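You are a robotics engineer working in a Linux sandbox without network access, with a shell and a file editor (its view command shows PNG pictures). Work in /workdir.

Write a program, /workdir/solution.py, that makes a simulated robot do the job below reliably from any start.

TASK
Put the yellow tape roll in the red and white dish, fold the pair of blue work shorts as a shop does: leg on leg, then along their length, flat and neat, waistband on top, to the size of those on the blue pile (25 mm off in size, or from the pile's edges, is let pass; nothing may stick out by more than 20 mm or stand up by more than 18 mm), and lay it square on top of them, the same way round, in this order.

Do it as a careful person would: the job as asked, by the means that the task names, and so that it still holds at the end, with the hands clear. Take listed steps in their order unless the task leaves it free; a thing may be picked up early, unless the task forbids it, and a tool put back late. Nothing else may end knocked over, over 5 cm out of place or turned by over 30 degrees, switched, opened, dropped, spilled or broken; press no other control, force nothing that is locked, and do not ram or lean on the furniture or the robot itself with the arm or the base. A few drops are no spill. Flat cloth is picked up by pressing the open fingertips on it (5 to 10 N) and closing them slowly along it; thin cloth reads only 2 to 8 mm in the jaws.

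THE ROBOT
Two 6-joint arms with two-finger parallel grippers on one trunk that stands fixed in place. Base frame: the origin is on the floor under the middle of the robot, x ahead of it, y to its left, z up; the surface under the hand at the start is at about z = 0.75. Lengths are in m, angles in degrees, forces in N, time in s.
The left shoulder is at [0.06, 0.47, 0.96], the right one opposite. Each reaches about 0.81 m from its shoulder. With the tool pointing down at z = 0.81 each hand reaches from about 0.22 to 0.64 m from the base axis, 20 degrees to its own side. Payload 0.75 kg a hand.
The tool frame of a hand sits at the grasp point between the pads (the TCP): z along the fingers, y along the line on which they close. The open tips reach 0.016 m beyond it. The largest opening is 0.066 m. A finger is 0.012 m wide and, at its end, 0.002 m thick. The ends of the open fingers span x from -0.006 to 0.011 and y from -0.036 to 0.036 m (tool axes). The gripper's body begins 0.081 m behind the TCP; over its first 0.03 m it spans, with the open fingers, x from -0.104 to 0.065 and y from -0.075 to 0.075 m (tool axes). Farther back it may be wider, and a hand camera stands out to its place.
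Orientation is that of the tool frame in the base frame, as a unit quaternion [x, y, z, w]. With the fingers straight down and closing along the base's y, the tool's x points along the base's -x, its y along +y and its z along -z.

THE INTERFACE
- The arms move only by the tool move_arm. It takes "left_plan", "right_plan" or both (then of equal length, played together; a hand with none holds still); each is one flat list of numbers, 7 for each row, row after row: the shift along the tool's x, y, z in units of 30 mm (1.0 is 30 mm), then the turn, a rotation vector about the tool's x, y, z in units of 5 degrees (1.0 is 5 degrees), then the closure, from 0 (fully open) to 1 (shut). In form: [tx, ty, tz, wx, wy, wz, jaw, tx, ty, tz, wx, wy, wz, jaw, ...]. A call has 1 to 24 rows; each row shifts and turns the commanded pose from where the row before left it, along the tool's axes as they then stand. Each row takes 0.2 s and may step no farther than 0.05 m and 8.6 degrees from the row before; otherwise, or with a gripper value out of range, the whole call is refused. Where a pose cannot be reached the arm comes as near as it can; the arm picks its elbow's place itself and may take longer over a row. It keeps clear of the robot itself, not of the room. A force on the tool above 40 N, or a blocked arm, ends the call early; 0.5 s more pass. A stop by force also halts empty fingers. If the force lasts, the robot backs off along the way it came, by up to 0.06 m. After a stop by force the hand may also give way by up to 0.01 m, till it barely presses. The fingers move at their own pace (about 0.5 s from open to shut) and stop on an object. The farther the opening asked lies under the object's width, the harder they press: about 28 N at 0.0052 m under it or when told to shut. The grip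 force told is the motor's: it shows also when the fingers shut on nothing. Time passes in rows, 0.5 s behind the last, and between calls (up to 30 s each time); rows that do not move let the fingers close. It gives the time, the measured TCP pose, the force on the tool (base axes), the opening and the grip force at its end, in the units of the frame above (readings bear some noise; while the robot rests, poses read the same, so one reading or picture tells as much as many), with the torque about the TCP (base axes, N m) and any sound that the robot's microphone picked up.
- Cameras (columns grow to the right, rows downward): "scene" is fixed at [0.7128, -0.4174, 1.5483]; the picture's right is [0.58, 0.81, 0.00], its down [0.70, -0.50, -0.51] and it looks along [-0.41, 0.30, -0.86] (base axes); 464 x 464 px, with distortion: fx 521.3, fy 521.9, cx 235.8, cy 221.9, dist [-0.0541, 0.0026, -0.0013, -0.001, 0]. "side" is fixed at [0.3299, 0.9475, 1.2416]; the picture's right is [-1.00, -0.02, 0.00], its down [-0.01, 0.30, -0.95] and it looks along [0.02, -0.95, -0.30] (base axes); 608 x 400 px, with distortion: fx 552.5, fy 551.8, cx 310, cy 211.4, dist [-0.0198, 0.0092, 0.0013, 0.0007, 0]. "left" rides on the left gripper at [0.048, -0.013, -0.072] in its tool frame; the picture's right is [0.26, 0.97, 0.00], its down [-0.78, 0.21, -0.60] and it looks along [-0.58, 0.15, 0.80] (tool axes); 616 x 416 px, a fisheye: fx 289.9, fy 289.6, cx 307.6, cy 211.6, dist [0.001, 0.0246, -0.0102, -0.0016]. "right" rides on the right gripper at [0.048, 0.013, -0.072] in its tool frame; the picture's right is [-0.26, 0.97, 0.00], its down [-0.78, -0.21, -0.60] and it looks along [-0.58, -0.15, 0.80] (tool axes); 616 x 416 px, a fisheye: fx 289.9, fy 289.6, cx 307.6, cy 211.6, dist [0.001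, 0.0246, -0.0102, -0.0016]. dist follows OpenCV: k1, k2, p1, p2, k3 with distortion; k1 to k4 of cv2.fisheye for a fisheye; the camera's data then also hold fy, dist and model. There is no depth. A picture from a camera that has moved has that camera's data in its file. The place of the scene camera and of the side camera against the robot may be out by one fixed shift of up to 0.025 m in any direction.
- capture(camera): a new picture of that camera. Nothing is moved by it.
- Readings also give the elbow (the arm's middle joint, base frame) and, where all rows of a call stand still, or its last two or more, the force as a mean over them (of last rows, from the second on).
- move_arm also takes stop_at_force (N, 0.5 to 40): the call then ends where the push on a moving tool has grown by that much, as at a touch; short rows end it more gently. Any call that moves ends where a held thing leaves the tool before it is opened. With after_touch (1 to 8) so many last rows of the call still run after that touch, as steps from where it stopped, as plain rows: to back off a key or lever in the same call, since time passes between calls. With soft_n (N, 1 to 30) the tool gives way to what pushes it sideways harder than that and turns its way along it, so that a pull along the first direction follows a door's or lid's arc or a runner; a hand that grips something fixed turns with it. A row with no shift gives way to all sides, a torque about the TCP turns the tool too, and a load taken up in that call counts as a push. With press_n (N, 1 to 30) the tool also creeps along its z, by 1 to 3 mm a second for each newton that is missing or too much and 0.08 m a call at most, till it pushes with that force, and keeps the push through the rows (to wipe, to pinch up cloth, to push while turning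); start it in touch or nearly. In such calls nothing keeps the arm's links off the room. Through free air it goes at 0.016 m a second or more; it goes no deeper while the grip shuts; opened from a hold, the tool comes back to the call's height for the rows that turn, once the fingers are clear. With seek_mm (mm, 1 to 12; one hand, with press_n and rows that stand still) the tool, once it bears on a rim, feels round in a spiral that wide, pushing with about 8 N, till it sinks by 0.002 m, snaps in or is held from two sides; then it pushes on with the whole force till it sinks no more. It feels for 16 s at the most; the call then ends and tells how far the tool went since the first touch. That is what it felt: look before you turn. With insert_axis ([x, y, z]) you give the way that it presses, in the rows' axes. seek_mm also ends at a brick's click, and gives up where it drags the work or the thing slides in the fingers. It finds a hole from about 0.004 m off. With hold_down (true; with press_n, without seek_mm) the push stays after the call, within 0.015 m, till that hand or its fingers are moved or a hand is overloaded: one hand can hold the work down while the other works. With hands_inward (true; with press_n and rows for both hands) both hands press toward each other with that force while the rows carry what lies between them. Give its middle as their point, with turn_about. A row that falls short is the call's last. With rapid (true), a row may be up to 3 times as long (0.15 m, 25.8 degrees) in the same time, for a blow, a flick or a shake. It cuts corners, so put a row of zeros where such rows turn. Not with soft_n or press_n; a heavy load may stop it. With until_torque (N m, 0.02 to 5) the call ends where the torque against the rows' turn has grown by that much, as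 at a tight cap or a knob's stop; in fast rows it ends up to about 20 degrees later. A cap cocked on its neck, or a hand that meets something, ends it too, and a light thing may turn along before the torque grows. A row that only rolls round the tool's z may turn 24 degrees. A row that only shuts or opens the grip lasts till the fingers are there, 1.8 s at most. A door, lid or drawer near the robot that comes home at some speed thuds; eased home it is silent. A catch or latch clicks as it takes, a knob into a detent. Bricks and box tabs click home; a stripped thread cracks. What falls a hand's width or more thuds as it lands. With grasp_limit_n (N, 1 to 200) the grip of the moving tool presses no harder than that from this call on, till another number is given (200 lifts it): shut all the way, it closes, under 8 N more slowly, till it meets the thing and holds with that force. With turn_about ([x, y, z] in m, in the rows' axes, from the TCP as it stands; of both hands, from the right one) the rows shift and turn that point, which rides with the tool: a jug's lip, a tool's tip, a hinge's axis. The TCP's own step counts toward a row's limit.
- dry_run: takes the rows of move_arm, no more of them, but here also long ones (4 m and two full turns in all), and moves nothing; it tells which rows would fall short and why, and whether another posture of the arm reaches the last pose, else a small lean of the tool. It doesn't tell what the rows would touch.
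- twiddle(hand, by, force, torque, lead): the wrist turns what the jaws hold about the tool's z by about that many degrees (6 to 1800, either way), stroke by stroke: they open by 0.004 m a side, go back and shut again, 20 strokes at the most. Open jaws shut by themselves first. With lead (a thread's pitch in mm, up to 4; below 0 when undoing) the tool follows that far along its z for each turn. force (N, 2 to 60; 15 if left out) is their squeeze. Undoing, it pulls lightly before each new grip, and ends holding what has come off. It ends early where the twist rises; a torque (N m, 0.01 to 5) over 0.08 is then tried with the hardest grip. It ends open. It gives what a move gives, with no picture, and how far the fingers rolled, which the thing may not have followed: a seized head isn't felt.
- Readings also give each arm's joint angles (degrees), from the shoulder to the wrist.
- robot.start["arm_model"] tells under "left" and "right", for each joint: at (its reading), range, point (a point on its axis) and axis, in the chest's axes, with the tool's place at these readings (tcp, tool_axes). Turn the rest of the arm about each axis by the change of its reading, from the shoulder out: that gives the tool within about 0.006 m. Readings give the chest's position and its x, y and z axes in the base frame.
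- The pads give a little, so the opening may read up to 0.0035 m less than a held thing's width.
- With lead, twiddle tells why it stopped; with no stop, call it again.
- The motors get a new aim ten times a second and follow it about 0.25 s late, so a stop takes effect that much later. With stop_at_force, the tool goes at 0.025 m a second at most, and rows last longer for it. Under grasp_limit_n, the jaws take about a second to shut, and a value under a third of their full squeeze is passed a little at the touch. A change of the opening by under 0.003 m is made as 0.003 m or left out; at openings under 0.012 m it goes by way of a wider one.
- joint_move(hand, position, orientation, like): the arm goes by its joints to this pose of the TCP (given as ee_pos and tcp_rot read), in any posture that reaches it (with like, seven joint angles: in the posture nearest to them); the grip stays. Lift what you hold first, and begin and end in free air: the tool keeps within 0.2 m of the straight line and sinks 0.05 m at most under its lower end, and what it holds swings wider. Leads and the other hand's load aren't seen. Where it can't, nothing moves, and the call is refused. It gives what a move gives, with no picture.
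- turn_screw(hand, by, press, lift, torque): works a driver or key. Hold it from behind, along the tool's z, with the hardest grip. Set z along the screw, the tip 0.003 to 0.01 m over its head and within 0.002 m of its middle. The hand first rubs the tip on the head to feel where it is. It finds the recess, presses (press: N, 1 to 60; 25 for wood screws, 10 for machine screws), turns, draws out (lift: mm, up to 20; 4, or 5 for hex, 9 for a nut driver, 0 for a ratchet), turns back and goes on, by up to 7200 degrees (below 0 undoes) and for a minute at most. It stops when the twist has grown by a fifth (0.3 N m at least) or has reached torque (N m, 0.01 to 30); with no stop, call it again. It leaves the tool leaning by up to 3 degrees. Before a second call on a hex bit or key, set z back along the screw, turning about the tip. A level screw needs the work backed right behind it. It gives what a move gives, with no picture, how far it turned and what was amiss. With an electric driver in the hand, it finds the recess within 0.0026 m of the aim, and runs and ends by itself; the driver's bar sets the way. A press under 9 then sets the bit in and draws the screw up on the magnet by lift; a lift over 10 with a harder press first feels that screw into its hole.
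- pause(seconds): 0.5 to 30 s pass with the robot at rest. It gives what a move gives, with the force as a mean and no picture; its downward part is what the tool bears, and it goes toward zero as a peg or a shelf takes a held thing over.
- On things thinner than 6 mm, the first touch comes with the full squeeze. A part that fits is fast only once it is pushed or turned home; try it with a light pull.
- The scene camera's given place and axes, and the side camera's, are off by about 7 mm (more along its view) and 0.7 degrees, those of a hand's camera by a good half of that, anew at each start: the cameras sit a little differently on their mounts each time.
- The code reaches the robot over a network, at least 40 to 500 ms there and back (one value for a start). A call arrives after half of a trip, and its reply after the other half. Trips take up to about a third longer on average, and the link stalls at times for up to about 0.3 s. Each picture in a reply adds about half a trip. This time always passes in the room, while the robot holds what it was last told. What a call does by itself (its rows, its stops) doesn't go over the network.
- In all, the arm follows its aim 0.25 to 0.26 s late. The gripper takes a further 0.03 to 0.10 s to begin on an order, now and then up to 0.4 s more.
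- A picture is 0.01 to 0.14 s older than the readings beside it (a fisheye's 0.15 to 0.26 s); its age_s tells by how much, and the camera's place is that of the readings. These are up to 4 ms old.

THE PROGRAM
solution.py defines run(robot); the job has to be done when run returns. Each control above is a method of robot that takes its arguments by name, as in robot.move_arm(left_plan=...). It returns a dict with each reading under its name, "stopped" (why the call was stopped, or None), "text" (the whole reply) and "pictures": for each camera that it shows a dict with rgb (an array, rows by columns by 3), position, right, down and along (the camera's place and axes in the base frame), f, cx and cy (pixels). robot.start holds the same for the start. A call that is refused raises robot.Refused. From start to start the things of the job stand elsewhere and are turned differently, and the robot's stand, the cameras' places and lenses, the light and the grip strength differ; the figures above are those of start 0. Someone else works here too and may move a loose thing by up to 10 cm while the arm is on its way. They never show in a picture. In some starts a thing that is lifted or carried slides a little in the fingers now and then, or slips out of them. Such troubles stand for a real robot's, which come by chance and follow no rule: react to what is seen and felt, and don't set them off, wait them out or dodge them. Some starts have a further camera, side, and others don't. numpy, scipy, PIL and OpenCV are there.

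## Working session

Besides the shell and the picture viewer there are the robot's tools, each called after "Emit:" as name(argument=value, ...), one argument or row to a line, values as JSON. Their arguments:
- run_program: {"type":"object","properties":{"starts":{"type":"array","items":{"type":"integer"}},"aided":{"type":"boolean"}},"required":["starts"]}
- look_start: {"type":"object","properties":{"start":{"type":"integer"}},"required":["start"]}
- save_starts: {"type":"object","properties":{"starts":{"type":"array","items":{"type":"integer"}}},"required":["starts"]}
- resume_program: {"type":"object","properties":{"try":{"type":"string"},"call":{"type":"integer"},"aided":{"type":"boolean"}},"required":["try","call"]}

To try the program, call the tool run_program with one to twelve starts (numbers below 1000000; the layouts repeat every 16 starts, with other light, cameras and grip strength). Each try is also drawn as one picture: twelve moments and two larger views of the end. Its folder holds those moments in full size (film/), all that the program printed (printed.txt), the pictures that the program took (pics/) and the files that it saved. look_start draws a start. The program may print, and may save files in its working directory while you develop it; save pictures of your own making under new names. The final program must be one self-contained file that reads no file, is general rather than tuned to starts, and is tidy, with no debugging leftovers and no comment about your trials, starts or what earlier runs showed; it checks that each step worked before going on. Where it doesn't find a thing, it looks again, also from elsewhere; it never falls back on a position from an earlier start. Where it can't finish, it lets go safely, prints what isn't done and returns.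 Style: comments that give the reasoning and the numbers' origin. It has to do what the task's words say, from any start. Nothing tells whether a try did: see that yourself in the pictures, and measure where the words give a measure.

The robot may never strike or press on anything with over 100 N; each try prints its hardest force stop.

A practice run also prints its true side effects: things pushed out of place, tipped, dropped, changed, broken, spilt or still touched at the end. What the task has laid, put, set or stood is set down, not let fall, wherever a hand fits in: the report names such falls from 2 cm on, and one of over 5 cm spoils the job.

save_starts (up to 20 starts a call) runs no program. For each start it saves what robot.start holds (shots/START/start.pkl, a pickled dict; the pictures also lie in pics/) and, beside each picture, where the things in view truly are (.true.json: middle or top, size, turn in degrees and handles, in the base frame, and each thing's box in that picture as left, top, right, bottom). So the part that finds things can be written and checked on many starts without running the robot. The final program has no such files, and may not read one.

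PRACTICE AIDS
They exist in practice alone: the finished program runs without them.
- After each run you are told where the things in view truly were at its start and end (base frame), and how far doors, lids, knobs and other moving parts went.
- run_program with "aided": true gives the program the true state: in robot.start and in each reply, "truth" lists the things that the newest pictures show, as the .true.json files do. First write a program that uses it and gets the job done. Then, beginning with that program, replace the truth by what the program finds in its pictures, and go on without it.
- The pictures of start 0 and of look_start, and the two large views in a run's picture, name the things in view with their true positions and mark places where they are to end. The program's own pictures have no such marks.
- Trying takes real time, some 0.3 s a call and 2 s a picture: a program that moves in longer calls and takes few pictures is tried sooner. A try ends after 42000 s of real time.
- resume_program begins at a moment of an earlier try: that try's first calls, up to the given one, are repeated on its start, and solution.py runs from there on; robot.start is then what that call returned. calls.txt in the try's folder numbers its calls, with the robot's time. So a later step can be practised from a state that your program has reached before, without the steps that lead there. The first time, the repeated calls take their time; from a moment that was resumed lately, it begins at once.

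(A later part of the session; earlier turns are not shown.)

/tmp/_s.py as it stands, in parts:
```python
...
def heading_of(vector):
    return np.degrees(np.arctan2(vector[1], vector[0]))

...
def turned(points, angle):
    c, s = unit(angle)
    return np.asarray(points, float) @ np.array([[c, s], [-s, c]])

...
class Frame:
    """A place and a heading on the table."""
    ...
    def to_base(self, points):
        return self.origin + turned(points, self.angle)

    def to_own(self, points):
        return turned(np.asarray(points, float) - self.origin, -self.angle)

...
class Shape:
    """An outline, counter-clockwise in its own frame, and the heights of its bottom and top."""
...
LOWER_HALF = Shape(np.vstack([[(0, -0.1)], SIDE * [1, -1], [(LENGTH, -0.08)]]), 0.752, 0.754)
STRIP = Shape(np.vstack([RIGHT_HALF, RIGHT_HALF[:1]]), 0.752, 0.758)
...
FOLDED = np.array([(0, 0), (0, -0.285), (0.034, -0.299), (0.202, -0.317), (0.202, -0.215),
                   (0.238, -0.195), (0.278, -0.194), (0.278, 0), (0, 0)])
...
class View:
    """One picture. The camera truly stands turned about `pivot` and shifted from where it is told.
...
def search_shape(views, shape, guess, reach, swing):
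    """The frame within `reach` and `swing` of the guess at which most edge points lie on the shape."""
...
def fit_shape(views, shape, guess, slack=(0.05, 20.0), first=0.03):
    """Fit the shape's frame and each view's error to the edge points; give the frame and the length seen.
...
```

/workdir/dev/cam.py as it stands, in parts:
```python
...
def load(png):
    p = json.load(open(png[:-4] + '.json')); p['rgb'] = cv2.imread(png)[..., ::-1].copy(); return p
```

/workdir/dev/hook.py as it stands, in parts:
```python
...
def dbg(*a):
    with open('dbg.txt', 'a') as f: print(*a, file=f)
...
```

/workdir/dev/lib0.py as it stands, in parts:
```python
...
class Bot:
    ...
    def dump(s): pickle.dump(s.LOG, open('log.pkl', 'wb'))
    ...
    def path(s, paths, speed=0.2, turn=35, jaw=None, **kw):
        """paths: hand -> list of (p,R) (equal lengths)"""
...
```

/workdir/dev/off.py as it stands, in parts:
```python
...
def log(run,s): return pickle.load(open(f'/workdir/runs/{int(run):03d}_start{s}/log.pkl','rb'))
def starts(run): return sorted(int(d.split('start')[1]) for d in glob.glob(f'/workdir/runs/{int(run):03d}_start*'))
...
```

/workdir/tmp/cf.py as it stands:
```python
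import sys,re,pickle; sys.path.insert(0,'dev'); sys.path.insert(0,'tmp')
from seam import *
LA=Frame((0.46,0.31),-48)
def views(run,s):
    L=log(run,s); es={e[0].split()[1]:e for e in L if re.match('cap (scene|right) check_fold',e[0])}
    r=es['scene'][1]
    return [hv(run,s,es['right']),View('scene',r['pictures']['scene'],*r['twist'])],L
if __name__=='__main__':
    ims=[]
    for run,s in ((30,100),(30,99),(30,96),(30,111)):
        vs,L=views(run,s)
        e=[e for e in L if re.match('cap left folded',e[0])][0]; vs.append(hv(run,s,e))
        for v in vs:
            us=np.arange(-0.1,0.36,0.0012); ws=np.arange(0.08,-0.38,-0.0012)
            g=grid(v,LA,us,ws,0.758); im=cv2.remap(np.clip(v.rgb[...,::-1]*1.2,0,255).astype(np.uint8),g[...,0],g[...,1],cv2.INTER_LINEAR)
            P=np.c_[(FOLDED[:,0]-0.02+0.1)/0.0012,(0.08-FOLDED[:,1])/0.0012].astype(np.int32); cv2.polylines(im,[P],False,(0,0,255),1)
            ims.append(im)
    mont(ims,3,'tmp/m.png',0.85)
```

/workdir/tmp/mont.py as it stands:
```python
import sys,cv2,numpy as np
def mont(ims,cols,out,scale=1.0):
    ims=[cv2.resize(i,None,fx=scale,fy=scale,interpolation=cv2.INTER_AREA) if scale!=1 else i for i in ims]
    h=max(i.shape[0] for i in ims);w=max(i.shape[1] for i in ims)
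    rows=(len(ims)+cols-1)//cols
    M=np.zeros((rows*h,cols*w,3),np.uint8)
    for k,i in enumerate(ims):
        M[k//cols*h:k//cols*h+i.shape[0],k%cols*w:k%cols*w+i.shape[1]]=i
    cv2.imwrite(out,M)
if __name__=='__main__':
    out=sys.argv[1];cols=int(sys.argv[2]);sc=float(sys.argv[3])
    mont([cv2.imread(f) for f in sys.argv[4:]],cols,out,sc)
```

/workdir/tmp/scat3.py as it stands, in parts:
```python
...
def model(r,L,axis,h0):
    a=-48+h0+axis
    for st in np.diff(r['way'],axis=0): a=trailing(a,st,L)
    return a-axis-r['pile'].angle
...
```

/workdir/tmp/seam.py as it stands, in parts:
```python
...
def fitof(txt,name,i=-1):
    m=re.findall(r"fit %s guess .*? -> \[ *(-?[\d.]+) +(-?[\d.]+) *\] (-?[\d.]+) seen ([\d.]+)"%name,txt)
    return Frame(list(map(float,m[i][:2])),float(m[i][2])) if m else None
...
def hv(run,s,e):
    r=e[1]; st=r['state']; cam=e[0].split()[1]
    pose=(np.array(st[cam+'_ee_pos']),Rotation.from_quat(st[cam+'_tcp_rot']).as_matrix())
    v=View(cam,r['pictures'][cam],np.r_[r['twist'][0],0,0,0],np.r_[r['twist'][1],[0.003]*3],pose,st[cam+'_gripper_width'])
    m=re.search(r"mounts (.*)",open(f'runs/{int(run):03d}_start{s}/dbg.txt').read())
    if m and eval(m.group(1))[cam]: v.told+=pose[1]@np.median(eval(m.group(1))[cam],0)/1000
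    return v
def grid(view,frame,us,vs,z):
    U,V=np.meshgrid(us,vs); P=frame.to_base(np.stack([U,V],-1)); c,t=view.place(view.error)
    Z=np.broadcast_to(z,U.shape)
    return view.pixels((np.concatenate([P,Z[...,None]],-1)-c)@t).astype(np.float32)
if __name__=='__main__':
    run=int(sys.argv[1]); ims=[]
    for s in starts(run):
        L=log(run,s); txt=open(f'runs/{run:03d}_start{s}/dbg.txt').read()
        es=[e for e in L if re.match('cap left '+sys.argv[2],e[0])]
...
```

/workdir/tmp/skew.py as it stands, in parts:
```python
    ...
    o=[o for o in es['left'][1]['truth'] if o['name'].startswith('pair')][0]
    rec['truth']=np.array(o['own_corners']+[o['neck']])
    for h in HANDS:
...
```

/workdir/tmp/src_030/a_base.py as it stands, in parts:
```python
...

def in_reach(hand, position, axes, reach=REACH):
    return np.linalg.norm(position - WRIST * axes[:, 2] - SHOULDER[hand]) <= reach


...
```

View /workdir/tmp/m.png

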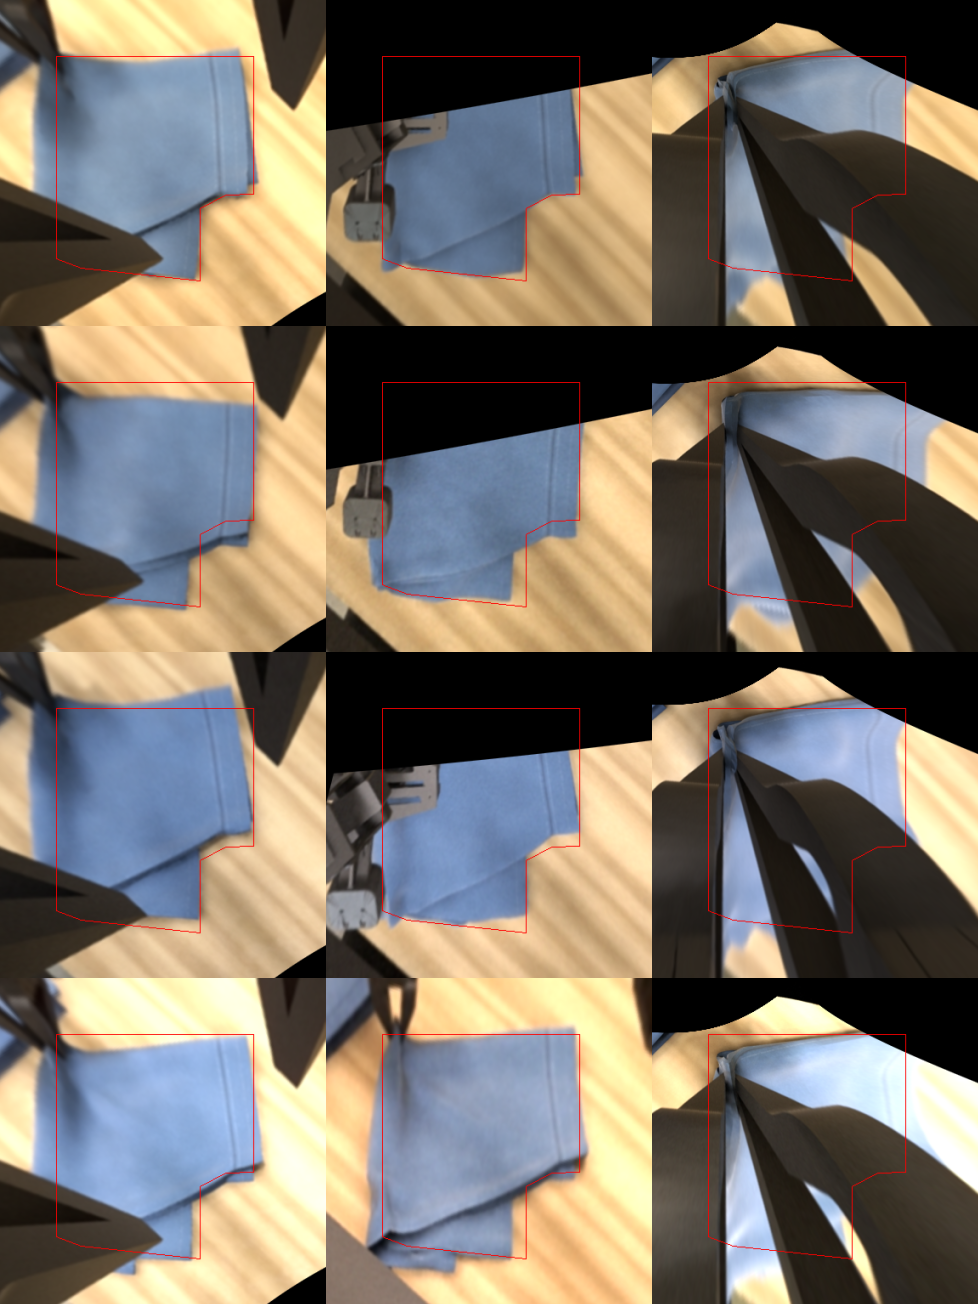

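```bash
cd /workdir; cat > tmp/cf2.py <<'E'
import sys; sys.path.insert(0,'tmp'); sys.path.insert(0,'dev')
import cf, scat3
from cf import *
R=scat3.R
SH={'neck':Shape([(0.278,-0.17),(0.278,0),(0.14,0)],0.753,0.762),
    'band':Shape([(0.24,-0.195),(0.278,-0.194),(0.278,0),(0.14,0)],0.753,0.762),
    'all':Shape(np.vstack([[(0,-0.2)],FOLDED[1:-1],[(0.14,0)]]),0.753,0.762),
    'back':Shape(np.vstack([FOLDED[3:-1],[(0.14,0)]]),0.753,0.762),
    'back2':Shape(np.vstack([FOLDED[2:-1],[(0.14,0)]]),0.753,0.762)}
out={}
for r in R:
    for n,sh in SH.items():
        for use in('r','rs'):
            vs,L=views(r['run'],r['s']); vs=vs[:len(use)]
            f,seen=fit_shape(vs,sh,search_shape(vs,sh,LA,0.06,15))
            out[r['run'],r['s'],n,use]=(f.angle+48,*(1000*(LA.to_own(f.to_base((0.278,-0.05)))-(0.278,-0.05))),seen)
pickle.dump(out,open('tmp/cf2.pkl','wb'))
E
time python3 tmp/cf2.py
cat > tmp/cf3.py <<'E'
import sys; sys.path.insert(0,'tmp')
from scat3 import *
O=pickle.load(open('tmp/cf2.pkl','rb'))
y=np.array([r['final']-model(r,0.156,134.5,0) for r in R])
for n in ('neck','band','all','back','back2'):
  for use in('r','rs'):
    F=np.array([O[r['run'],r['s'],n,use] for r in R])
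    for nm,cols in (('ang',[0]),('v',[2]),('ang+v',[0,2]),('all',[0,1,2])):
        A=np.c_[F[:,cols],np.ones(len(F))]; x=np.linalg.lstsq(A,y,rcond=None)[0]; res=y-A@x; H=np.diag(A@np.linalg.pinv(A))
        print(n,use,nm,'loo %.2f max %.1f'%(np.sqrt(np.mean((res/(1-H))**2)),abs(res).max()),x,'seen min %.2f'%F[:,3].min() if nm=='ang' else '')
E
python3 tmp/cf3.py
```

```text
neck r ang loo 2.05 max 5.3 [0.47 1.26] seen min 0.18
neck r v loo 2.33 max 6.8 [0.08 3.23] 
neck r ang+v loo 2.08 max 5.5 [0.41 0.02 1.5 ] 
neck r all loo 2.00 max 5.5 [ 0.3  -0.09  0.   -0.58] 
neck rs ang loo 2.04 max 5.1 [0.5  1.33] seen min 0.19
neck rs v loo 2.32 max 6.8 [0.08 3.25] 
neck rs ang+v loo 2.08 max 5.3 [0.43 0.02 1.58] 
neck rs all loo 1.98 max 5.3 [ 0.3  -0.11  0.   -1.13] 
band r ang loo 2.37 max 5.5 [0.38 1.74] seen min 0.22
band r v loo 2.33 max 6.7 [0.09 3.11] 
band r ang+v loo 2.28 max 5.9 [0.23 0.06 2.23] 
band r all loo 2.26 max 5.9 [ 0.13 -0.07  0.05  0.63] 
band rs ang loo 2.28 max 5.1 [0.46 1.62] seen min 0.24
band rs v loo 2.35 max 6.7 [0.09 3.12] 
band rs ang+v loo 2.27 max 5.6 [0.31 0.05 2.07] 
band rs all loo 2.19 max 5.5 [ 0.18 -0.11  0.03 -0.67] 
all r ang loo 2.68 max 7.0 [0.22 3.56] seen min 0.33
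all r v loo 2.41 max 6.6 [0.08 3.38] 
all r ang+v loo 2.45 max 6.5 [-0.08  0.09  3.33] 
all r all loo 2.39 max 6.6 [-0.18 -0.09  0.08  1.21] 
all rs ang loo 2.47 max 6.8 [0.33 3.72] seen min 0.54
all rs v loo 2.36 max 6.7 [0.08 3.28] 
all rs ang+v loo 2.42 max 6.7 [-0.03  0.09  3.24] 
all rs all loo 2.40 max 6.8 [-0.17 -0.09  0.09  1.  ] 
back r ang loo 2.59 max 6.7 [0.25 3.55] seen min 0.30
back r v loo 2.35 max 6.5 [0.08 3.55] 
back r ang+v loo 2.39 max 6.5 [0.01 0.08 3.55] 
back r all loo 2.36 max 6.4 [-0.18 -0.08  0.09  1.43] 
back rs ang loo 2.40 max 6.1 [0.34 3.84] seen min 0.34
back rs v loo 2.25 max 6.4 [0.09 3.62] 
back rs ang+v loo 2.31 max 6.3 [0.06 0.08 3.67] 
back rs all loo 2.27 max 6.1 [-0.1  -0.1   0.07  0.95] 
back2 r ang loo 2.68 max 7.0 [0.23 3.56] seen min 0.33
back2 r v loo 2.41 max 6.6 [0.08 3.38] 
back2 r ang+v loo 2.44 max 6.5 [-0.08  0.09  3.33] 
back2 r all loo 2.39 max 6.6 [-0.19 -0.09  0.08  1.18] 
back2 rs ang loo 2.35 max 6.7 [0.36 3.93] seen min 0.47
back2 rs v loo 2.33 max 6.6 [0.08 3.38] 
back2 rs ang+v loo 2.38 max 6.6 [0.13 0.05 3.59] 
back2 rs all loo 2.39 max 6.8 [ 0.01 -0.06  0.06  1.83] 
real	0m42.105s
user	0m39.596s
sys	0m2.484s
```

```bash
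cd /workdir; cat > tmp/cf4.py <<'E'
import sys; sys.path.insert(0,'tmp')
from scat3 import *
O=pickle.load(open('tmp/cf2.pkl','rb'))
y=np.array([r['final']-model(r,0.156,134.5,0) for r in R]); F=np.array([O[r['run'],r['s'],'neck','rs'] for r in R])
res=y-1.33-0.5*F[:,0]
for k in np.argsort(res):
    r=R[k]; print('%d/%3d lay %2d final %5.1f y %5.1f neck %5.1f du %3.0f dv %3.0f seen %.2f res %5.1f pile %.3f %.3f %2.0f fiterr %.1f'%(r['run'],r['s'],r['s']%16,r['final'],y[k],*F[k],res[k],*r['pile'].to_base((0.139,-0.158)),r['pile'].angle,r['pilefit'].angle-r['pile'].angle),r['wl'],r['wr'])
for run in(27,29,30): print(run,np.mean([x for x,r in zip(res,R) if r['run']==run]))
for L in(0.13,0.156,0.18,0.2,0.23):
  y=np.array([r['final']-model(r,L,134.5,0) for r in R])
  for nm,f in {'-':lambda r:[],'px':lambda r:[r['pile'].origin[0]*100],'py':lambda r:[r['pile'].origin[1]*100],'pa':lambda r:[r['pile'].angle],'30':lambda r:[r['run']==30],'29':lambda r:[r['run']==29],'wlz':lambda r:[r['wl'][2]],'wlx':lambda r:[r['wl'][0]],'wly':lambda r:[r['wl'][1]]}.items():
    A=np.c_[F[:,0],[f(r)+[1] for r in R]]; x=np.linalg.lstsq(A,y,rcond=None)[0]; res=y-A@x; H=np.diag(A@np.linalg.pinv(A))
    if L==0.156 or nm=='-': print(L,nm,'loo %.2f'%np.sqrt(np.mean((res/(1-H))**2)),x)
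E
python3 tmp/cf4.py
```

```text
29/ 83 lay  3 final  -0.0 y   0.4 neck   4.9 du -21 dv -15 seen 0.26 res  -3.4 pile 0.395 0.512  3 fiterr -0.6 [ 3.5 -0.4  0.8] [-5.9 -3.4  0.9]
29/ 84 lay  4 final   2.9 y   4.1 neck  12.1 du -33 dv  11 seen 0.25 res  -3.3 pile 0.386 0.521  1 fiterr 0.5 [0.5 1.8 0.3] [-4.3 -0.6  1.5]
29/ 93 lay 13 final  -2.5 y   0.3 neck   4.4 du -22 dv   8 seen 0.22 res  -3.2 pile 0.385 0.527  2 fiterr 0.0 [-0.6 -0.3 -0.3] [ 3.6  0.5 -1.1]
29/ 80 lay  0 final  -1.5 y   2.1 neck   6.7 du -30 dv  14 seen 0.31 res  -2.6 pile 0.358 0.531  2 fiterr -0.4 [-2.4  1.8 -2.3] [-0.6 -1.1  1. ]
30/115 lay  3 final  -1.2 y   1.6 neck   5.2 du -28 dv -12 seen 0.28 res  -2.3 pile 0.395 0.512  3 fiterr -0.7 [ 3.3 -0.3  0.3] [-5.3 -3.5  1. ]
27/ 75 lay 11 final   3.7 y   2.6 neck   5.7 du -30 dv  16 seen 0.27 res  -1.6 pile 0.454 0.536 -4 fiterr -0.8 [ 0.2 -1.8  3.2] [ 0.7  0.4 -2.1]
29/ 91 lay 11 final   1.3 y   3.2 neck   6.7 du -37 dv   9 seen 0.26 res  -1.4 pile 0.454 0.536 -4 fiterr 0.1 [-0.1 -0.3  3.3] [ 0.4  0.8 -0.9]
29/ 92 lay 12 final   1.7 y   1.4 neck   2.7 du -25 dv   1 seen 0.27 res  -1.3 pile 0.376 0.515  0 fiterr -0.1 [-1.   0.9  1.2] [-0.3 -0.8  3. ]
27/ 67 lay  3 final  -0.1 y  -0.2 neck  -0.6 du -26 dv -29 seen 0.31 res  -1.2 pile 0.395 0.512  3 fiterr -1.1 [ 3.3 -0.8  0.1] [-5.4 -3.5  1. ]
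30/124 lay 12 final  -1.3 y   2.2 neck   3.4 du -29 dv  -4 seen 0.26 res  -0.8 pile 0.376 0.515  0 fiterr 0.1 [-0.9  0.6  2.9] [-0.1  0.2  2.5]
30/109 lay 13 final  -1.9 y   1.3 neck   1.4 du  -9 dv  -5 seen 0.25 res  -0.7 pile 0.385 0.527  2 fiterr 0.5 [-0.8 -0.8  0.2] [ 3.9  1.  -1.7]
30/ 95 lay 15 final  -0.1 y   3.1 neck   4.8 du -28 dv -10 seen 0.31 res  -0.6 pile 0.442 0.519  5 fiterr -0.2 [ 1.6  0.2 -0.8] [-2.6 -3.7 -2.2]
27/ 77 lay 13 final   2.2 y   1.2 neck   1.0 du -24 dv   4 seen 0.26 res  -0.6 pile 0.385 0.527  2 fiterr 0.1 [-0.7 -0.2 -1. ] [ 3.7  0.6 -1. ]
29/ 82 lay  2 final   1.0 y   2.2 neck   2.7 du -29 dv   6 seen 0.24 res  -0.4 pile 0.372 0.513  4 fiterr 0.2 [ 0.9 -2.2  2. ] [-0.8  2.6  4.1]
30/110 lay 14 final   0.0 y   4.1 neck   6.2 du -31 dv  34 seen 0.31 res  -0.3 pile 0.490 0.530  6 fiterr -0.5 [-0.8  3.6  1.3] [ 5.6  2.6 -0.4]
30/103 lay  7 final  -2.1 y   3.0 neck   3.8 du -22 dv  -5 seen 0.24 res  -0.2 pile 0.353 0.547  1 fiterr 0.5 [-6.4  2.1 -2.2] [-0.5 -0.7 -0.8]
30/111 lay 15 final  -0.5 y   4.5 neck   6.7 du -26 dv  -1 seen 0.31 res  -0.2 pile 0.442 0.519  5 fiterr -0.2 [ 1.6  0.5 -0.3] [-1.7 -3.2 -2.3]
29/ 97 lay  1 final  -1.1 y   0.2 neck  -1.9 du -21 dv -16 seen 0.23 res  -0.2 pile 0.389 0.516  0 fiterr -0.2 [ 2.  -1.5 -1.6] [4.6 0.6 4.2]
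27/ 76 lay 12 final   2.0 y   2.0 neck   1.6 du -25 dv  -5 seen 0.25 res  -0.1 pile 0.376 0.515  0 fiterr -0.4 [-1.3  0.9  2. ] [1.  0.4 3.3]
30/ 99 lay  3 final  -4.8 y  -0.8 neck  -4.5 du -19 dv -37 seen 0.29 res   0.1 pile 0.395 0.512  3 fiterr -0.9 [ 3.1 -0.6  0. ] [-5.7 -4.1  1.1]
29/ 90 lay 10 final  -0.9 y   2.5 neck   1.9 du -23 dv  12 seen 0.23 res   0.2 pile 0.463 0.520  0 fiterr -0.2 [-3.5 -1.6  4.1] [ 2.5  2.7 -1.9]
29/ 79 lay 15 final  -0.6 y   0.1 neck  -3.3 du -17 dv -31 seen 0.31 res   0.3 pile 0.442 0.519  5 fiterr -0.3 [1.4 0.3 0.1] [-2.5 -3.1 -2.9]
29/ 87 lay  7 final  -1.2 y   1.2 neck  -1.0 du -21 dv -20 seen 0.26 res   0.4 pile 0.353 0.547  1 fiterr 0.8 [-6.1  1.6 -1.1] [-0.1 -1.7 -1.3]
30/108 lay 12 final   2.0 y   5.2 neck   6.7 du -37 dv   8 seen 0.26 res   0.5 pile 0.376 0.515  0 fiterr -0.6 [-1.3  0.4  1.4] [0.2 0.3 1.9]
30/ 85 lay  5 final   2.2 y   6.2 neck   8.3 du -36 dv  -0 seen 0.25 res   0.7 pile 0.364 0.530  6 fiterr 0.2 [-2.7  4.   6. ] [-3.5 -2.  -2.4]
27/ 72 lay  8 final   4.4 y   3.6 neck   3.0 du -28 dv  -1 seen 0.24 res   0.8 pile 0.421 0.521 -1 fiterr -0.8 [ 4.1 -1.8  0.2] [1.9 0.9 2.1]
27/ 69 lay  5 final   4.3 y   5.6 neck   6.8 du -40 dv   5 seen 0.27 res   0.8 pile 0.364 0.530  6 fiterr -0.2 [-2.   4.1  5.4] [-3.3 -2.1 -2.8]
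29/ 94 lay 14 final   4.5 y   8.3 neck  12.2 du -57 dv  55 seen 0.28 res   0.9 pile 0.490 0.530  6 fiterr -0.6 [-1.   3.7  2. ] [ 5.8  2.9 -1.1]
27/ 78 lay 14 final   6.3 y   6.4 neck   8.4 du -36 dv  52 seen 0.19 res   0.9 pile 0.489 0.530  6 fiterr -0.5 [-1.   3.1  1.7] [ 5.9  3.5 -1.6]
27/ 68 lay  4 final   7.2 y   6.7 neck   8.4 du -39 dv  11 seen 0.27 res   1.1 pile 0.386 0.521  1 fiterr 0.1 [0.  1.4 0.5] [-3.7 -1.2  1.6]
27/ 70 lay  6 final   2.8 y   3.7 neck   1.5 du -43 dv   2 seen 0.28 res   1.6 pile 0.373 0.540  1 fiterr -0.2 [-3.6  0.1  1.7] [ 4.4  1.5 -0.3]
27/ 74 lay 10 final   4.0 y   4.4 neck   1.4 du -25 dv  -1 seen 0.25 res   2.4 pile 0.463 0.519  0 fiterr -0.3 [-3.6 -2.1  4.6] [ 3.   3.3 -2. ]
30/ 96 lay  0 final   7.0 y  10.0 neck  10.0 du -44 dv  26 seen 0.25 res   3.7 pile 0.358 0.531  2 fiterr -0.5 [-2.1  1.7 -1.1] [-0.5 -0.3  1.6]
27/ 71 lay  7 final   5.7 y   6.6 neck   1.3 du -20 dv -19 seen 0.26 res   4.7 pile 0.353 0.547  1 fiterr 1.1 [-5.6  1.8 -1.4] [-1.1 -1.4 -1.2]
30/100 lay  4 final   8.5 y  10.4 neck   7.9 du -34 dv   4 seen 0.26 res   5.1 pile 0.386 0.521  1 fiterr 0.5 [0.1 1.3 0.4] [-4.5 -0.2  1.3]
27 0.8005178319586211
29 -1.165380287464608
30 0.4076733695136845
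0.13 - loo 2.28 [ 0.48 -2.39]
0.156 - loo 2.04 [0.5  1.33]
0.156 px loo 2.10 [ 0.5  -0.02  1.95]
0.156 py loo 2.07 [  0.5    0.31 -20.  ]
0.156 pa loo 2.07 [0.49 0.03 1.28]
0.156 30 loo 2.08 [0.49 0.65 1.15]
0.156 29 loo 1.90 [ 0.49 -1.76  1.96]
0.156 wlz loo 2.10 [0.49 0.06 1.3 ]
0.156 wlx loo 1.96 [ 0.49 -0.28  1.19]
0.156 wly loo 2.02 [0.42 0.33 1.46]
0.18 - loo 2.13 [0.52 4.68]
0.2 - loo 2.33 [0.53 7.32]
0.23 - loo 2.67 [ 0.55 10.92]
```

```bash
cd /workdir; python3 tmp/hemgap.py 030 | sed 's/fiterr/fe/; s/|c-tip|/ct/' | cut -c1-170; python3 - <<'E'
import sys,re; sys.path.insert(0,'dev'); sys.path.insert(0,'tmp')
from seam import *
ims=[]
for s in (111,95,124,110,96,103):
    L=log(30,s); txt=open(f'runs/030_start{s}/dbg.txt').read(); f=fitof(txt,'STRIP')
    e=[e for e in L if re.match('cap scene find_strip',e[0])][-1][1]; v=View('scene',e['pictures']['scene'],*e['twist'])
    f,_=fit_shape([v],STRIP,f)
    us=np.arange(-0.05,0.53,0.0012); ws=np.arange(0.04,-0.37,-0.0012)
    g=grid(v,f,us,ws,0.756); im=cv2.remap(np.clip(v.rgb[...,::-1]*1.2,0,255).astype(np.uint8),g[...,0],g[...,1],cv2.INTER_LINEAR)
    P=np.c_[(STRIP.corners[:,0]+0.05)/0.0012,(0.04-STRIP.corners[:,1])/0.0012].astype(np.int32); cv2.polylines(im,[P],False,(0,0,255),1)
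    cv2.putText(im,str(s),(5,20),0,0.7,(255,255,255),2); ims.append(im)
mont(ims,3,'tmp/m.png',1)
E
```

```text
030_start100 tw [-4. -0.  1.] fe [-5. 11.] pinch [ 26. -16.] z772 w6.8 w2 3.2 ct 19 hand [28. 49.] rel [23. 41.] gap [11.  6.] z776 waist [-9. -1.]
030_start103 tw [-0. -0. -0.] fe [-2.  0.] pinch [ 29. -26.] z768 w8.5 w2 3.6 ct 18 hand [33. 47.] rel [26. 48.] gap [20. 11.] z775 waist [ 0. 14.]
030_start108 tw [0. 0. 2.] fe [-2.  2.] pinch [ 30. -24.] z766 w8.1 w2 3.6 ct 19 hand [31. 49.] rel [19. 50.] gap [9. 9.] z773 waist [-5.  2.]
030_start109 tw [ 4.  1. -1.] fe [ 6. -1.] pinch [ 39. -25.] z769 w3.5 w2 2.3 ct 34 hand [34. 43.] rel [10. 71.] gap [ 7. 18.] z771 waist [-9.  8.]
030_start110 tw [6. 2. 0.] fe [10. -4.] pinch [ 41. -34.] z767 w3.5 w2 3.5 ct 38 hand [30. 41.] rel [28. 20.] gap [ 24. -18.] z769 waist [6. 1.]
030_start111 tw [-2. -3. -2.] fe [ -5. -10.] pinch [ 26. -37.] z772 w3.4 w2 3.4 ct 26 hand [63. 42.] rel [77. 30.] gap [ 58. -28.] z769 waist [23. 32.]
030_start115 tw [-5. -3.  1.] fe [-5. -4.] pinch [ 26. -31.] z776 w4.3 w2 3.2 ct 22 hand [31. 50.] rel [26. 55.] gap [10.  9.] z771 waist [-6.  4.]
030_start124 tw [0. 0. 3.] fe [0. 2.] pinch [ 32. -24.] z766 w4.4 w2 3.4 ct 19 hand [33. 50.] rel [30. 44.] gap [18. -6.] z771 waist [-2. -1.]
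030_start85 tw [-3. -2. -2.] fe [-7. -2.] pinch [ 25. -26.] z771 w6.8 w2 3.4 ct 17 hand [27. 45.] rel [23. 46.] gap [15.  4.] z775 waist [-4. -3.]
030_start95 tw [-2. -3. -2.] fe [-4. -9.] pinch [ 27. -36.] z772 w5.6 w2 3.4 ct 23 hand [45. 44.] rel [21. 66.] gap [18. -6.] z771 waist [-2. -9.]
030_start96 tw [-1. -0.  2.] fe [-1.  3.] pinch [ 31. -24.] z772 w5.0 w2 3.2 ct 28 hand [34. 46.] rel [32. 39.] gap [26. -4.] z777 waist [1. 7.]
030_start99 tw [-5. -3.  1.] fe [-5. -6.] pinch [ 26. -32.] z776 w6.4 w2 3.8 ct 19 hand [29. 49.] rel [21. 55.] gap [12. 17.] z774 waist [-8. 11.]
```

View /workdir/tmp/m.png

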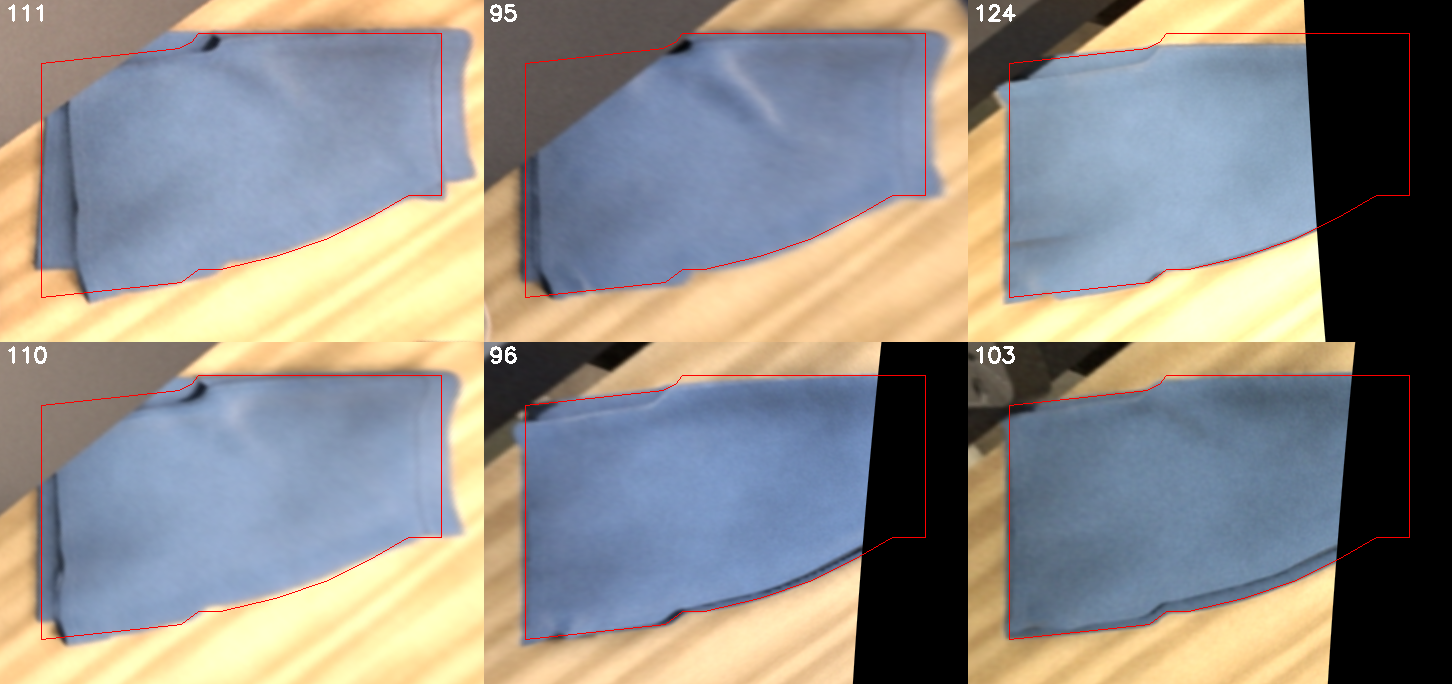

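```bash
cd /workdir; cat > tmp/lh.py <<'E'
import sys,re; sys.path.insert(0,'dev'); sys.path.insert(0,'tmp')
from seam import *
mm=lambda a:np.round(np.array(a)*1000).astype(int).tolist()
def true_frame(o):
    T=np.array(o['own_corners']); tf=Frame((0,0),heading_of(T[2,:2]-T[1,:2])-heading_of(np.array([0.48,0.317-0.196]))); tf.origin=(T[1,:2]+T[2,:2])/2-turned([0.24,-0.2565],tf.angle); return tf
if __name__=='__main__':
  rows=[]
  for run in (27,29,30):
    for s in starts(run):
        try: L=log(run,s)
        except: continue
        txt=open(f'runs/{run:03d}_start{s}/dbg.txt').read()
        m=re.findall(r"fit LOWER_HALF guess \[(.*?)\] (\S+) -> \[(.*?)\] (\S+) seen (\S+) scene w=\[(.*?)\] dp=\[(.*?)\]",txt)
        if not m: continue
        m=m[0]; g=Frame(list(map(float,m[0].split())),float(m[1])); f=Frame(list(map(float,m[2].split())),float(m[3]))
        e=[e for e in L if e[0].startswith('cap scene draw_round')][0][1]
        o=[o for o in e['truth'] if o['name'].startswith('pair')][0]; tf=true_frame(o)
        err=lambda f:'%s %s %4.1f'%(mm(tf.to_own(f.to_base((0,-0.317)))-(0,-0.317)),mm(tf.to_own(f.to_base((0.48,-0.196)))-(0.48,-0.196)),f.angle-tf.angle)
        rows.append((s%16,'%d/%3d lay %2d cam %s guess %s fit %s seen %s dp %s'%(run,s,s%16,np.round(e['pictures']['scene']['position'],2).tolist(),err(g),err(f),m[4],m[6])))
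  for r in sorted(rows): print(r[1].replace(', ',','))
E
python3 tmp/lh.py
```

```text
29/ 80 lay  0 cam [-0.26,-0.38,1.45] guess [9,-6] [5,6]  1.5 fit [3,0] [4,-4] -0.5 seen 0.77 dp -5. -0.  2.
30/ 96 lay  0 cam [0.74,0.37,1.32] guess [7,1] [6,6]  0.6 fit [0,0] [1,-2] -0.3 seen 0.67 dp 13.  0.  3.
29/ 97 lay  1 cam [0.56,0.27,1.51] guess [36,-13] [29,13]  3.1 fit [0,-5] [0,-5] -0.0 seen 0.66 dp  5.  5. 14.
29/ 82 lay  2 cam [0.71,0.14,1.46] guess [9,3] [10,1] -0.2 fit [1,5] [2,0] -0.5 seen 0.69 dp  4.  5. -8.
27/ 67 lay  3 cam [0.75,0.38,1.82] guess [29,-2] [22,22]  3.0 fit [-5,2] [-5,0] -0.2 seen 0.73 dp   3. -14.   7.
29/ 83 lay  3 cam [0.58,0.26,1.53] guess [28,-8] [21,20]  3.3 fit [-6,-1] [-6,-1]  0.0 seen 0.67 dp -2. -6.  8.
30/ 99 lay  3 cam [0.65,0.29,1.47] guess [23,-2] [17,21]  2.7 fit [-5,3] [-4,0] -0.4 seen 0.68 dp -0.  4.  9.
30/115 lay  3 cam [0.66,0.42,1.32] guess [18,0] [15,11]  1.3 fit [-5,4] [-4,1] -0.4 seen 0.68 dp  5. 12.  8.
27/ 68 lay  4 cam [0.62,0.39,1.43] guess [18,-6] [13,13]  2.4 fit [-3,3] [-2,-1] -0.5 seen 0.68 dp  1. -0.  5.
29/ 84 lay  4 cam [0.73,0.2,1.51] guess [12,3] [10,8]  0.6 fit [-7,1] [-6,-3] -0.5 seen 0.70 dp -10.  -4.   3.
30/100 lay  4 cam [0.7,0.35,1.41] guess [19,4] [16,16]  1.4 fit [-8,4] [-6,-5] -1.1 seen 0.70 dp 10.  3.  5.
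27/ 69 lay  5 cam [0.4,0.49,1.36] guess [13,-1] [11,7]  0.9 fit [-4,3] [-3,0] -0.4 seen 0.62 dp  8. -9.  8.
30/ 85 lay  5 cam [0.63,0.31,1.47] guess [12,-6] [7,10]  2.0 fit [-7,-2] [-5,-8] -0.7 seen 0.64 dp  0.  0. 11.
27/ 70 lay  6 cam [0.69,0.3,1.4] guess [24,-5] [19,14]  2.3 fit [5,-3] [5,-3]  0.0 seen 0.71 dp 28. 10. 14.
27/ 71 lay  7 cam [0.71,0.31,1.41] guess [17,-12] [11,9]  2.6 fit [0,-2] [1,-4] -0.3 seen 0.67 dp 16. -6.  2.
29/ 87 lay  7 cam [0.65,0.36,1.4] guess [2,-2] [0,7]  1.0 fit [0,-1] [1,-5] -0.4 seen 0.63 dp 10.  5.  9.
30/103 lay  7 cam [0.7,0.29,1.43] guess [11,-4] [7,12]  2.0 fit [-2,-1] [-1,-6] -0.6 seen 0.65 dp 3. 4. 8.
27/ 72 lay  8 cam [0.72,0.26,1.44] guess [36,-12] [27,22]  4.1 fit [-1,-2] [-1,-3] -0.1 seen 0.68 dp   8. -12.  -5.
27/ 74 lay 10 cam [0.68,0.15,1.54] guess [24,-1] [21,11]  1.5 fit [6,3] [7,0] -0.3 seen 0.71 dp -1.  8.  0.
29/ 90 lay 10 cam [0.74,0.26,1.4] guess [26,6] [21,23]  2.0 fit [5,2] [6,0] -0.3 seen 0.66 dp  -9. -16.  -4.
27/ 75 lay 11 cam [0.76,-0.47,1.46] guess [34,-3] [27,21]  2.8 fit [-2,7] [1,-3] -1.2 seen 0.85 dp  17. -21.  21.
29/ 91 lay 11 cam [0.71,0.1,1.52] guess [29,-9] [23,13]  2.6 fit [1,-1] [1,-1] -0.0 seen 0.74 dp -0.  6.  8.
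27/ 76 lay 12 cam [0.64,0.21,1.5] guess [17,-8] [11,12]  2.4 fit [-2,2] [-1,-2] -0.4 seen 0.64 dp  4. -8. 14.
29/ 92 lay 12 cam [0.71,0.52,1.71] guess [25,-11] [17,17]  3.3 fit [-1,-2] [-1,-3] -0.2 seen 0.69 dp -2.  3. 27.
30/108 lay 12 cam [0.64,0.15,1.53] guess [22,-5] [16,15]  2.4 fit [-4,5] [-1,-7] -1.4 seen 0.68 dp -1. -0. 11.
30/124 lay 12 cam [0.64,0.37,1.36] guess [17,-9] [12,10]  2.3 fit [-4,3] [-3,-3] -0.7 seen 0.63 dp -12. -12.   5.
27/ 77 lay 13 cam [0.75,0.28,1.44] guess [22,-10] [17,6]  2.0 fit [3,-5] [2,-3]  0.3 seen 0.71 dp  4. -2.  0.
29/ 93 lay 13 cam [0.71,0.39,1.37] guess [21,-7] [18,5]  1.4 fit [1,-4] [2,-5] -0.2 seen 0.67 dp 18. -9. 10.
30/109 lay 13 cam [0.71,0.29,1.47] guess [26,-5] [20,18]  2.8 fit [0,-4] [0,-4] -0.1 seen 0.71 dp 17.  6. 14.
27/ 78 lay 14 cam [0.69,0.23,1.5] guess [17,-6] [9,22]  3.4 fit [-2,-5] [-1,-10] -0.5 seen 0.68 dp   3. -14.  -2.
29/ 94 lay 14 cam [-0.3,-0.38,1.34] guess [23,-13] [17,10]  2.8 fit [1,-5] [2,-10] -0.6 seen 0.75 dp  3. 15.  2.
30/110 lay 14 cam [-0.23,-0.35,1.44] guess [28,-20] [19,12]  3.8 fit [-2,-3] [-1,-8] -0.6 seen 0.78 dp  -6. -12.  14.
29/ 79 lay 15 cam [0.38,0.57,1.8] guess [22,-5] [16,14]  2.3 fit [-3,0] [-3,-1] -0.2 seen 0.78 dp  3.  7. 26.
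30/ 95 lay 15 cam [-0.28,-0.44,1.34] guess [18,-7] [14,6]  1.6 fit [9,-8] [9,-6]  0.2 seen 0.77 dp -6. -8.  8.
30/111 lay 15 cam [-0.16,-0.33,1.53] guess [31,-7] [24,19]  3.1 fit [-1,-8] [-3,0]  0.9 seen 0.12 dp -10.   8.  15.
```

```bash
cd /workdir; python3 - <<'E'
import sys,re; sys.path.insert(0,'dev'); sys.path.insert(0,'tmp')
from seam import *
ims=[]
for run,s in ((30,111),(30,95),(30,110)):
    L=log(run,s); e=[e for e in L if e[0].startswith('cap scene draw_round')][0][1]
    ims.append(np.asarray(e['pictures']['scene']['rgb'])[...,::-1].copy())
mont(ims,3,'tmp/m.png',1)
E
grep -h "fit SHORTS.*scene" runs/030_start111/dbg.txt | cut -c1-200; python3 - <<'E'
import glob,json,numpy as np
P=[]
for f in glob.glob('/workdir/runs/0*/pics/000_scene.json')+glob.glob('/workdir/shots/*/pics/000_scene.json'):
    P.append((tuple(np.round(json.load(open(f))['position'],2).tolist())))
P=sorted(set(P)); print(len(P),'behind',sum(p[0]<0.1 for p in P),'right-front',sum(p[0]>0.1 and p[1]<-0.1 for p in P))
E
```

```text
    fit SHORTS guess [0.221 0.019] -0.3 -> [0.221 0.019] -0.3 seen 2.38 scene w=[ 0.5 -0.5 -0.2] dp=[-9.  9. 14.]
    fit SHORTS guess [0.22  0.015] 0.2 -> [0.22  0.015] 0.2 seen 2.38 scene w=[ 0.3 -0.6 -0.1] dp=[-10.   7.  15.]
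100 behind 12 right-front 5
```

View /workdir/tmp/m.png

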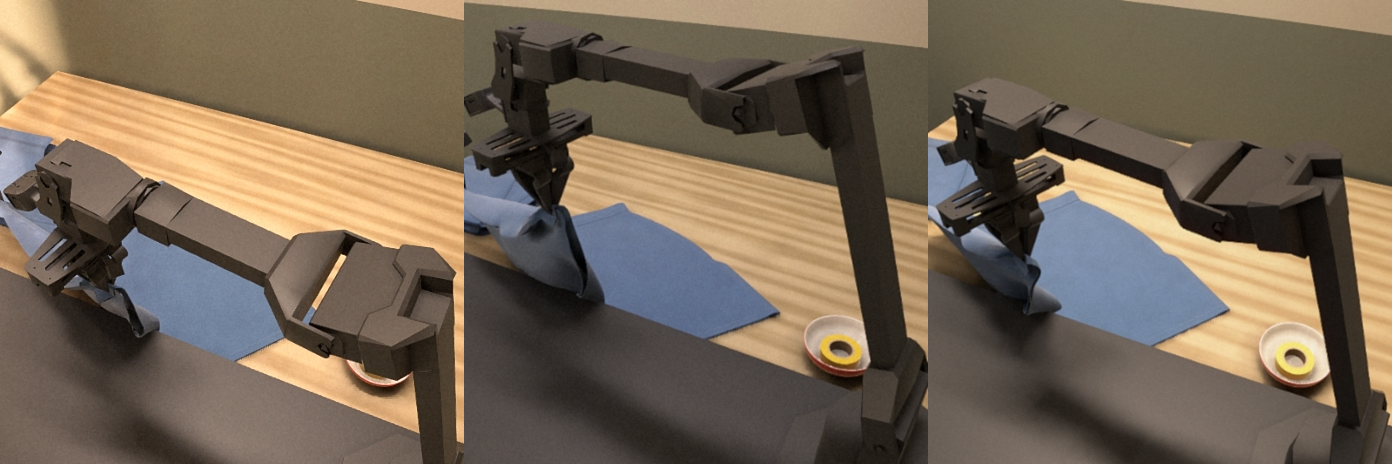

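```bash
cd /workdir; cat > tmp/lh2.py <<'E'
import sys,re; sys.path.insert(0,'dev'); sys.path.insert(0,'tmp')
from lh import *
E={k:[] for k in ('guess','old','new','new2')}; G=[]
for run in (27,29,30):
    for s in starts(run):
        try: L=log(run,s)
        except: continue
        txt=open(f'runs/{run:03d}_start{s}/dbg.txt').read()
        m=re.findall(r"fit LOWER_HALF guess \[(.*?)\] (\S+) -> \[(.*?)\] (\S+) seen (\S+) scene w=\[(.*?)\] dp=\[(.*?)\]",txt)
        if not m: continue
        m=m[0]; g=Frame(list(map(float,m[0].split())),float(m[1])); f=Frame(list(map(float,m[2].split())),float(m[3]))
        e=[e for e in L if e[0].startswith('cap scene draw_round')][0][1]
        o=[o for o in e['truth'] if o['name'].startswith('pair')][0]; tf=true_frame(o)
        G.append([*g.to_own(tf.origin)*1000,tf.angle-g.angle])
        err=lambda f:[*1000*(tf.to_own(f.to_base((0,-0.317)))-(0,-0.317)),*1000*(tf.to_own(f.to_base((0.48,-0.196)))-(0.48,-0.196))]
        g2=Frame(g.to_base((-0.009,0.005)),g.angle-2.2)
        V=lambda:[View('scene',e['pictures']['scene'],*e['twist'])]
        n,seen=fit_shape(V(),LOWER_HALF,g2,slack=(0.01,2)); n2,_=fit_shape(V(),LOWER_HALF,g2,slack=(0.02,3))
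        for k,x in zip(E,(g2,f,n,n2)): E[k].append(err(x))
        if s in(111,95): print(s,seen,[np.round(E[k][-1]).tolist() for k in E])
print('true in guess',np.mean(G,0),np.std(G,0))
for k in E: print(k,np.mean(E[k],0),np.std(E[k],0),np.abs(E[k]).max(0))
E
python3 tmp/lh2.py
```

```text
95 0.71 [[-4.0, -2.0, -2.0, -8.0], [9.0, -8.0, 9.0, -6.0], [3.0, -4.0, 3.0, -3.0], [6.0, -6.0, 6.0, -5.0]]
111 0.13 [[9.0, -3.0, 7.0, 5.0], [-1.0, -8.0, -3.0, -0.0], [-1.0, -3.0, -1.0, -2.0], [-2.0, -3.0, -3.0, -1.0]]
true in guess [-8.2  6.  -2.2] [5.5 5.6 1. ]
guess [-0.6 -1.  -0.7 -1. ] [8.1 5.6 6.8 5.6] [19.5 15.8 17.1 12.7]
old [-1.1 -0.4 -0.3 -3.3] [3.9 3.6 3.6 2.9] [9.1 7.8 8.8 9.9]
new [-2.2 -0.3 -1.5 -3.3] [3.8 3.8 3.4 2.7] [9.6 8.4 8.1 8.7]
new2 [-2.2  0.1 -1.3 -3.2] [3.6 3.4 3.3 2.7] [8.5 6.7 6.9 9.5]
```

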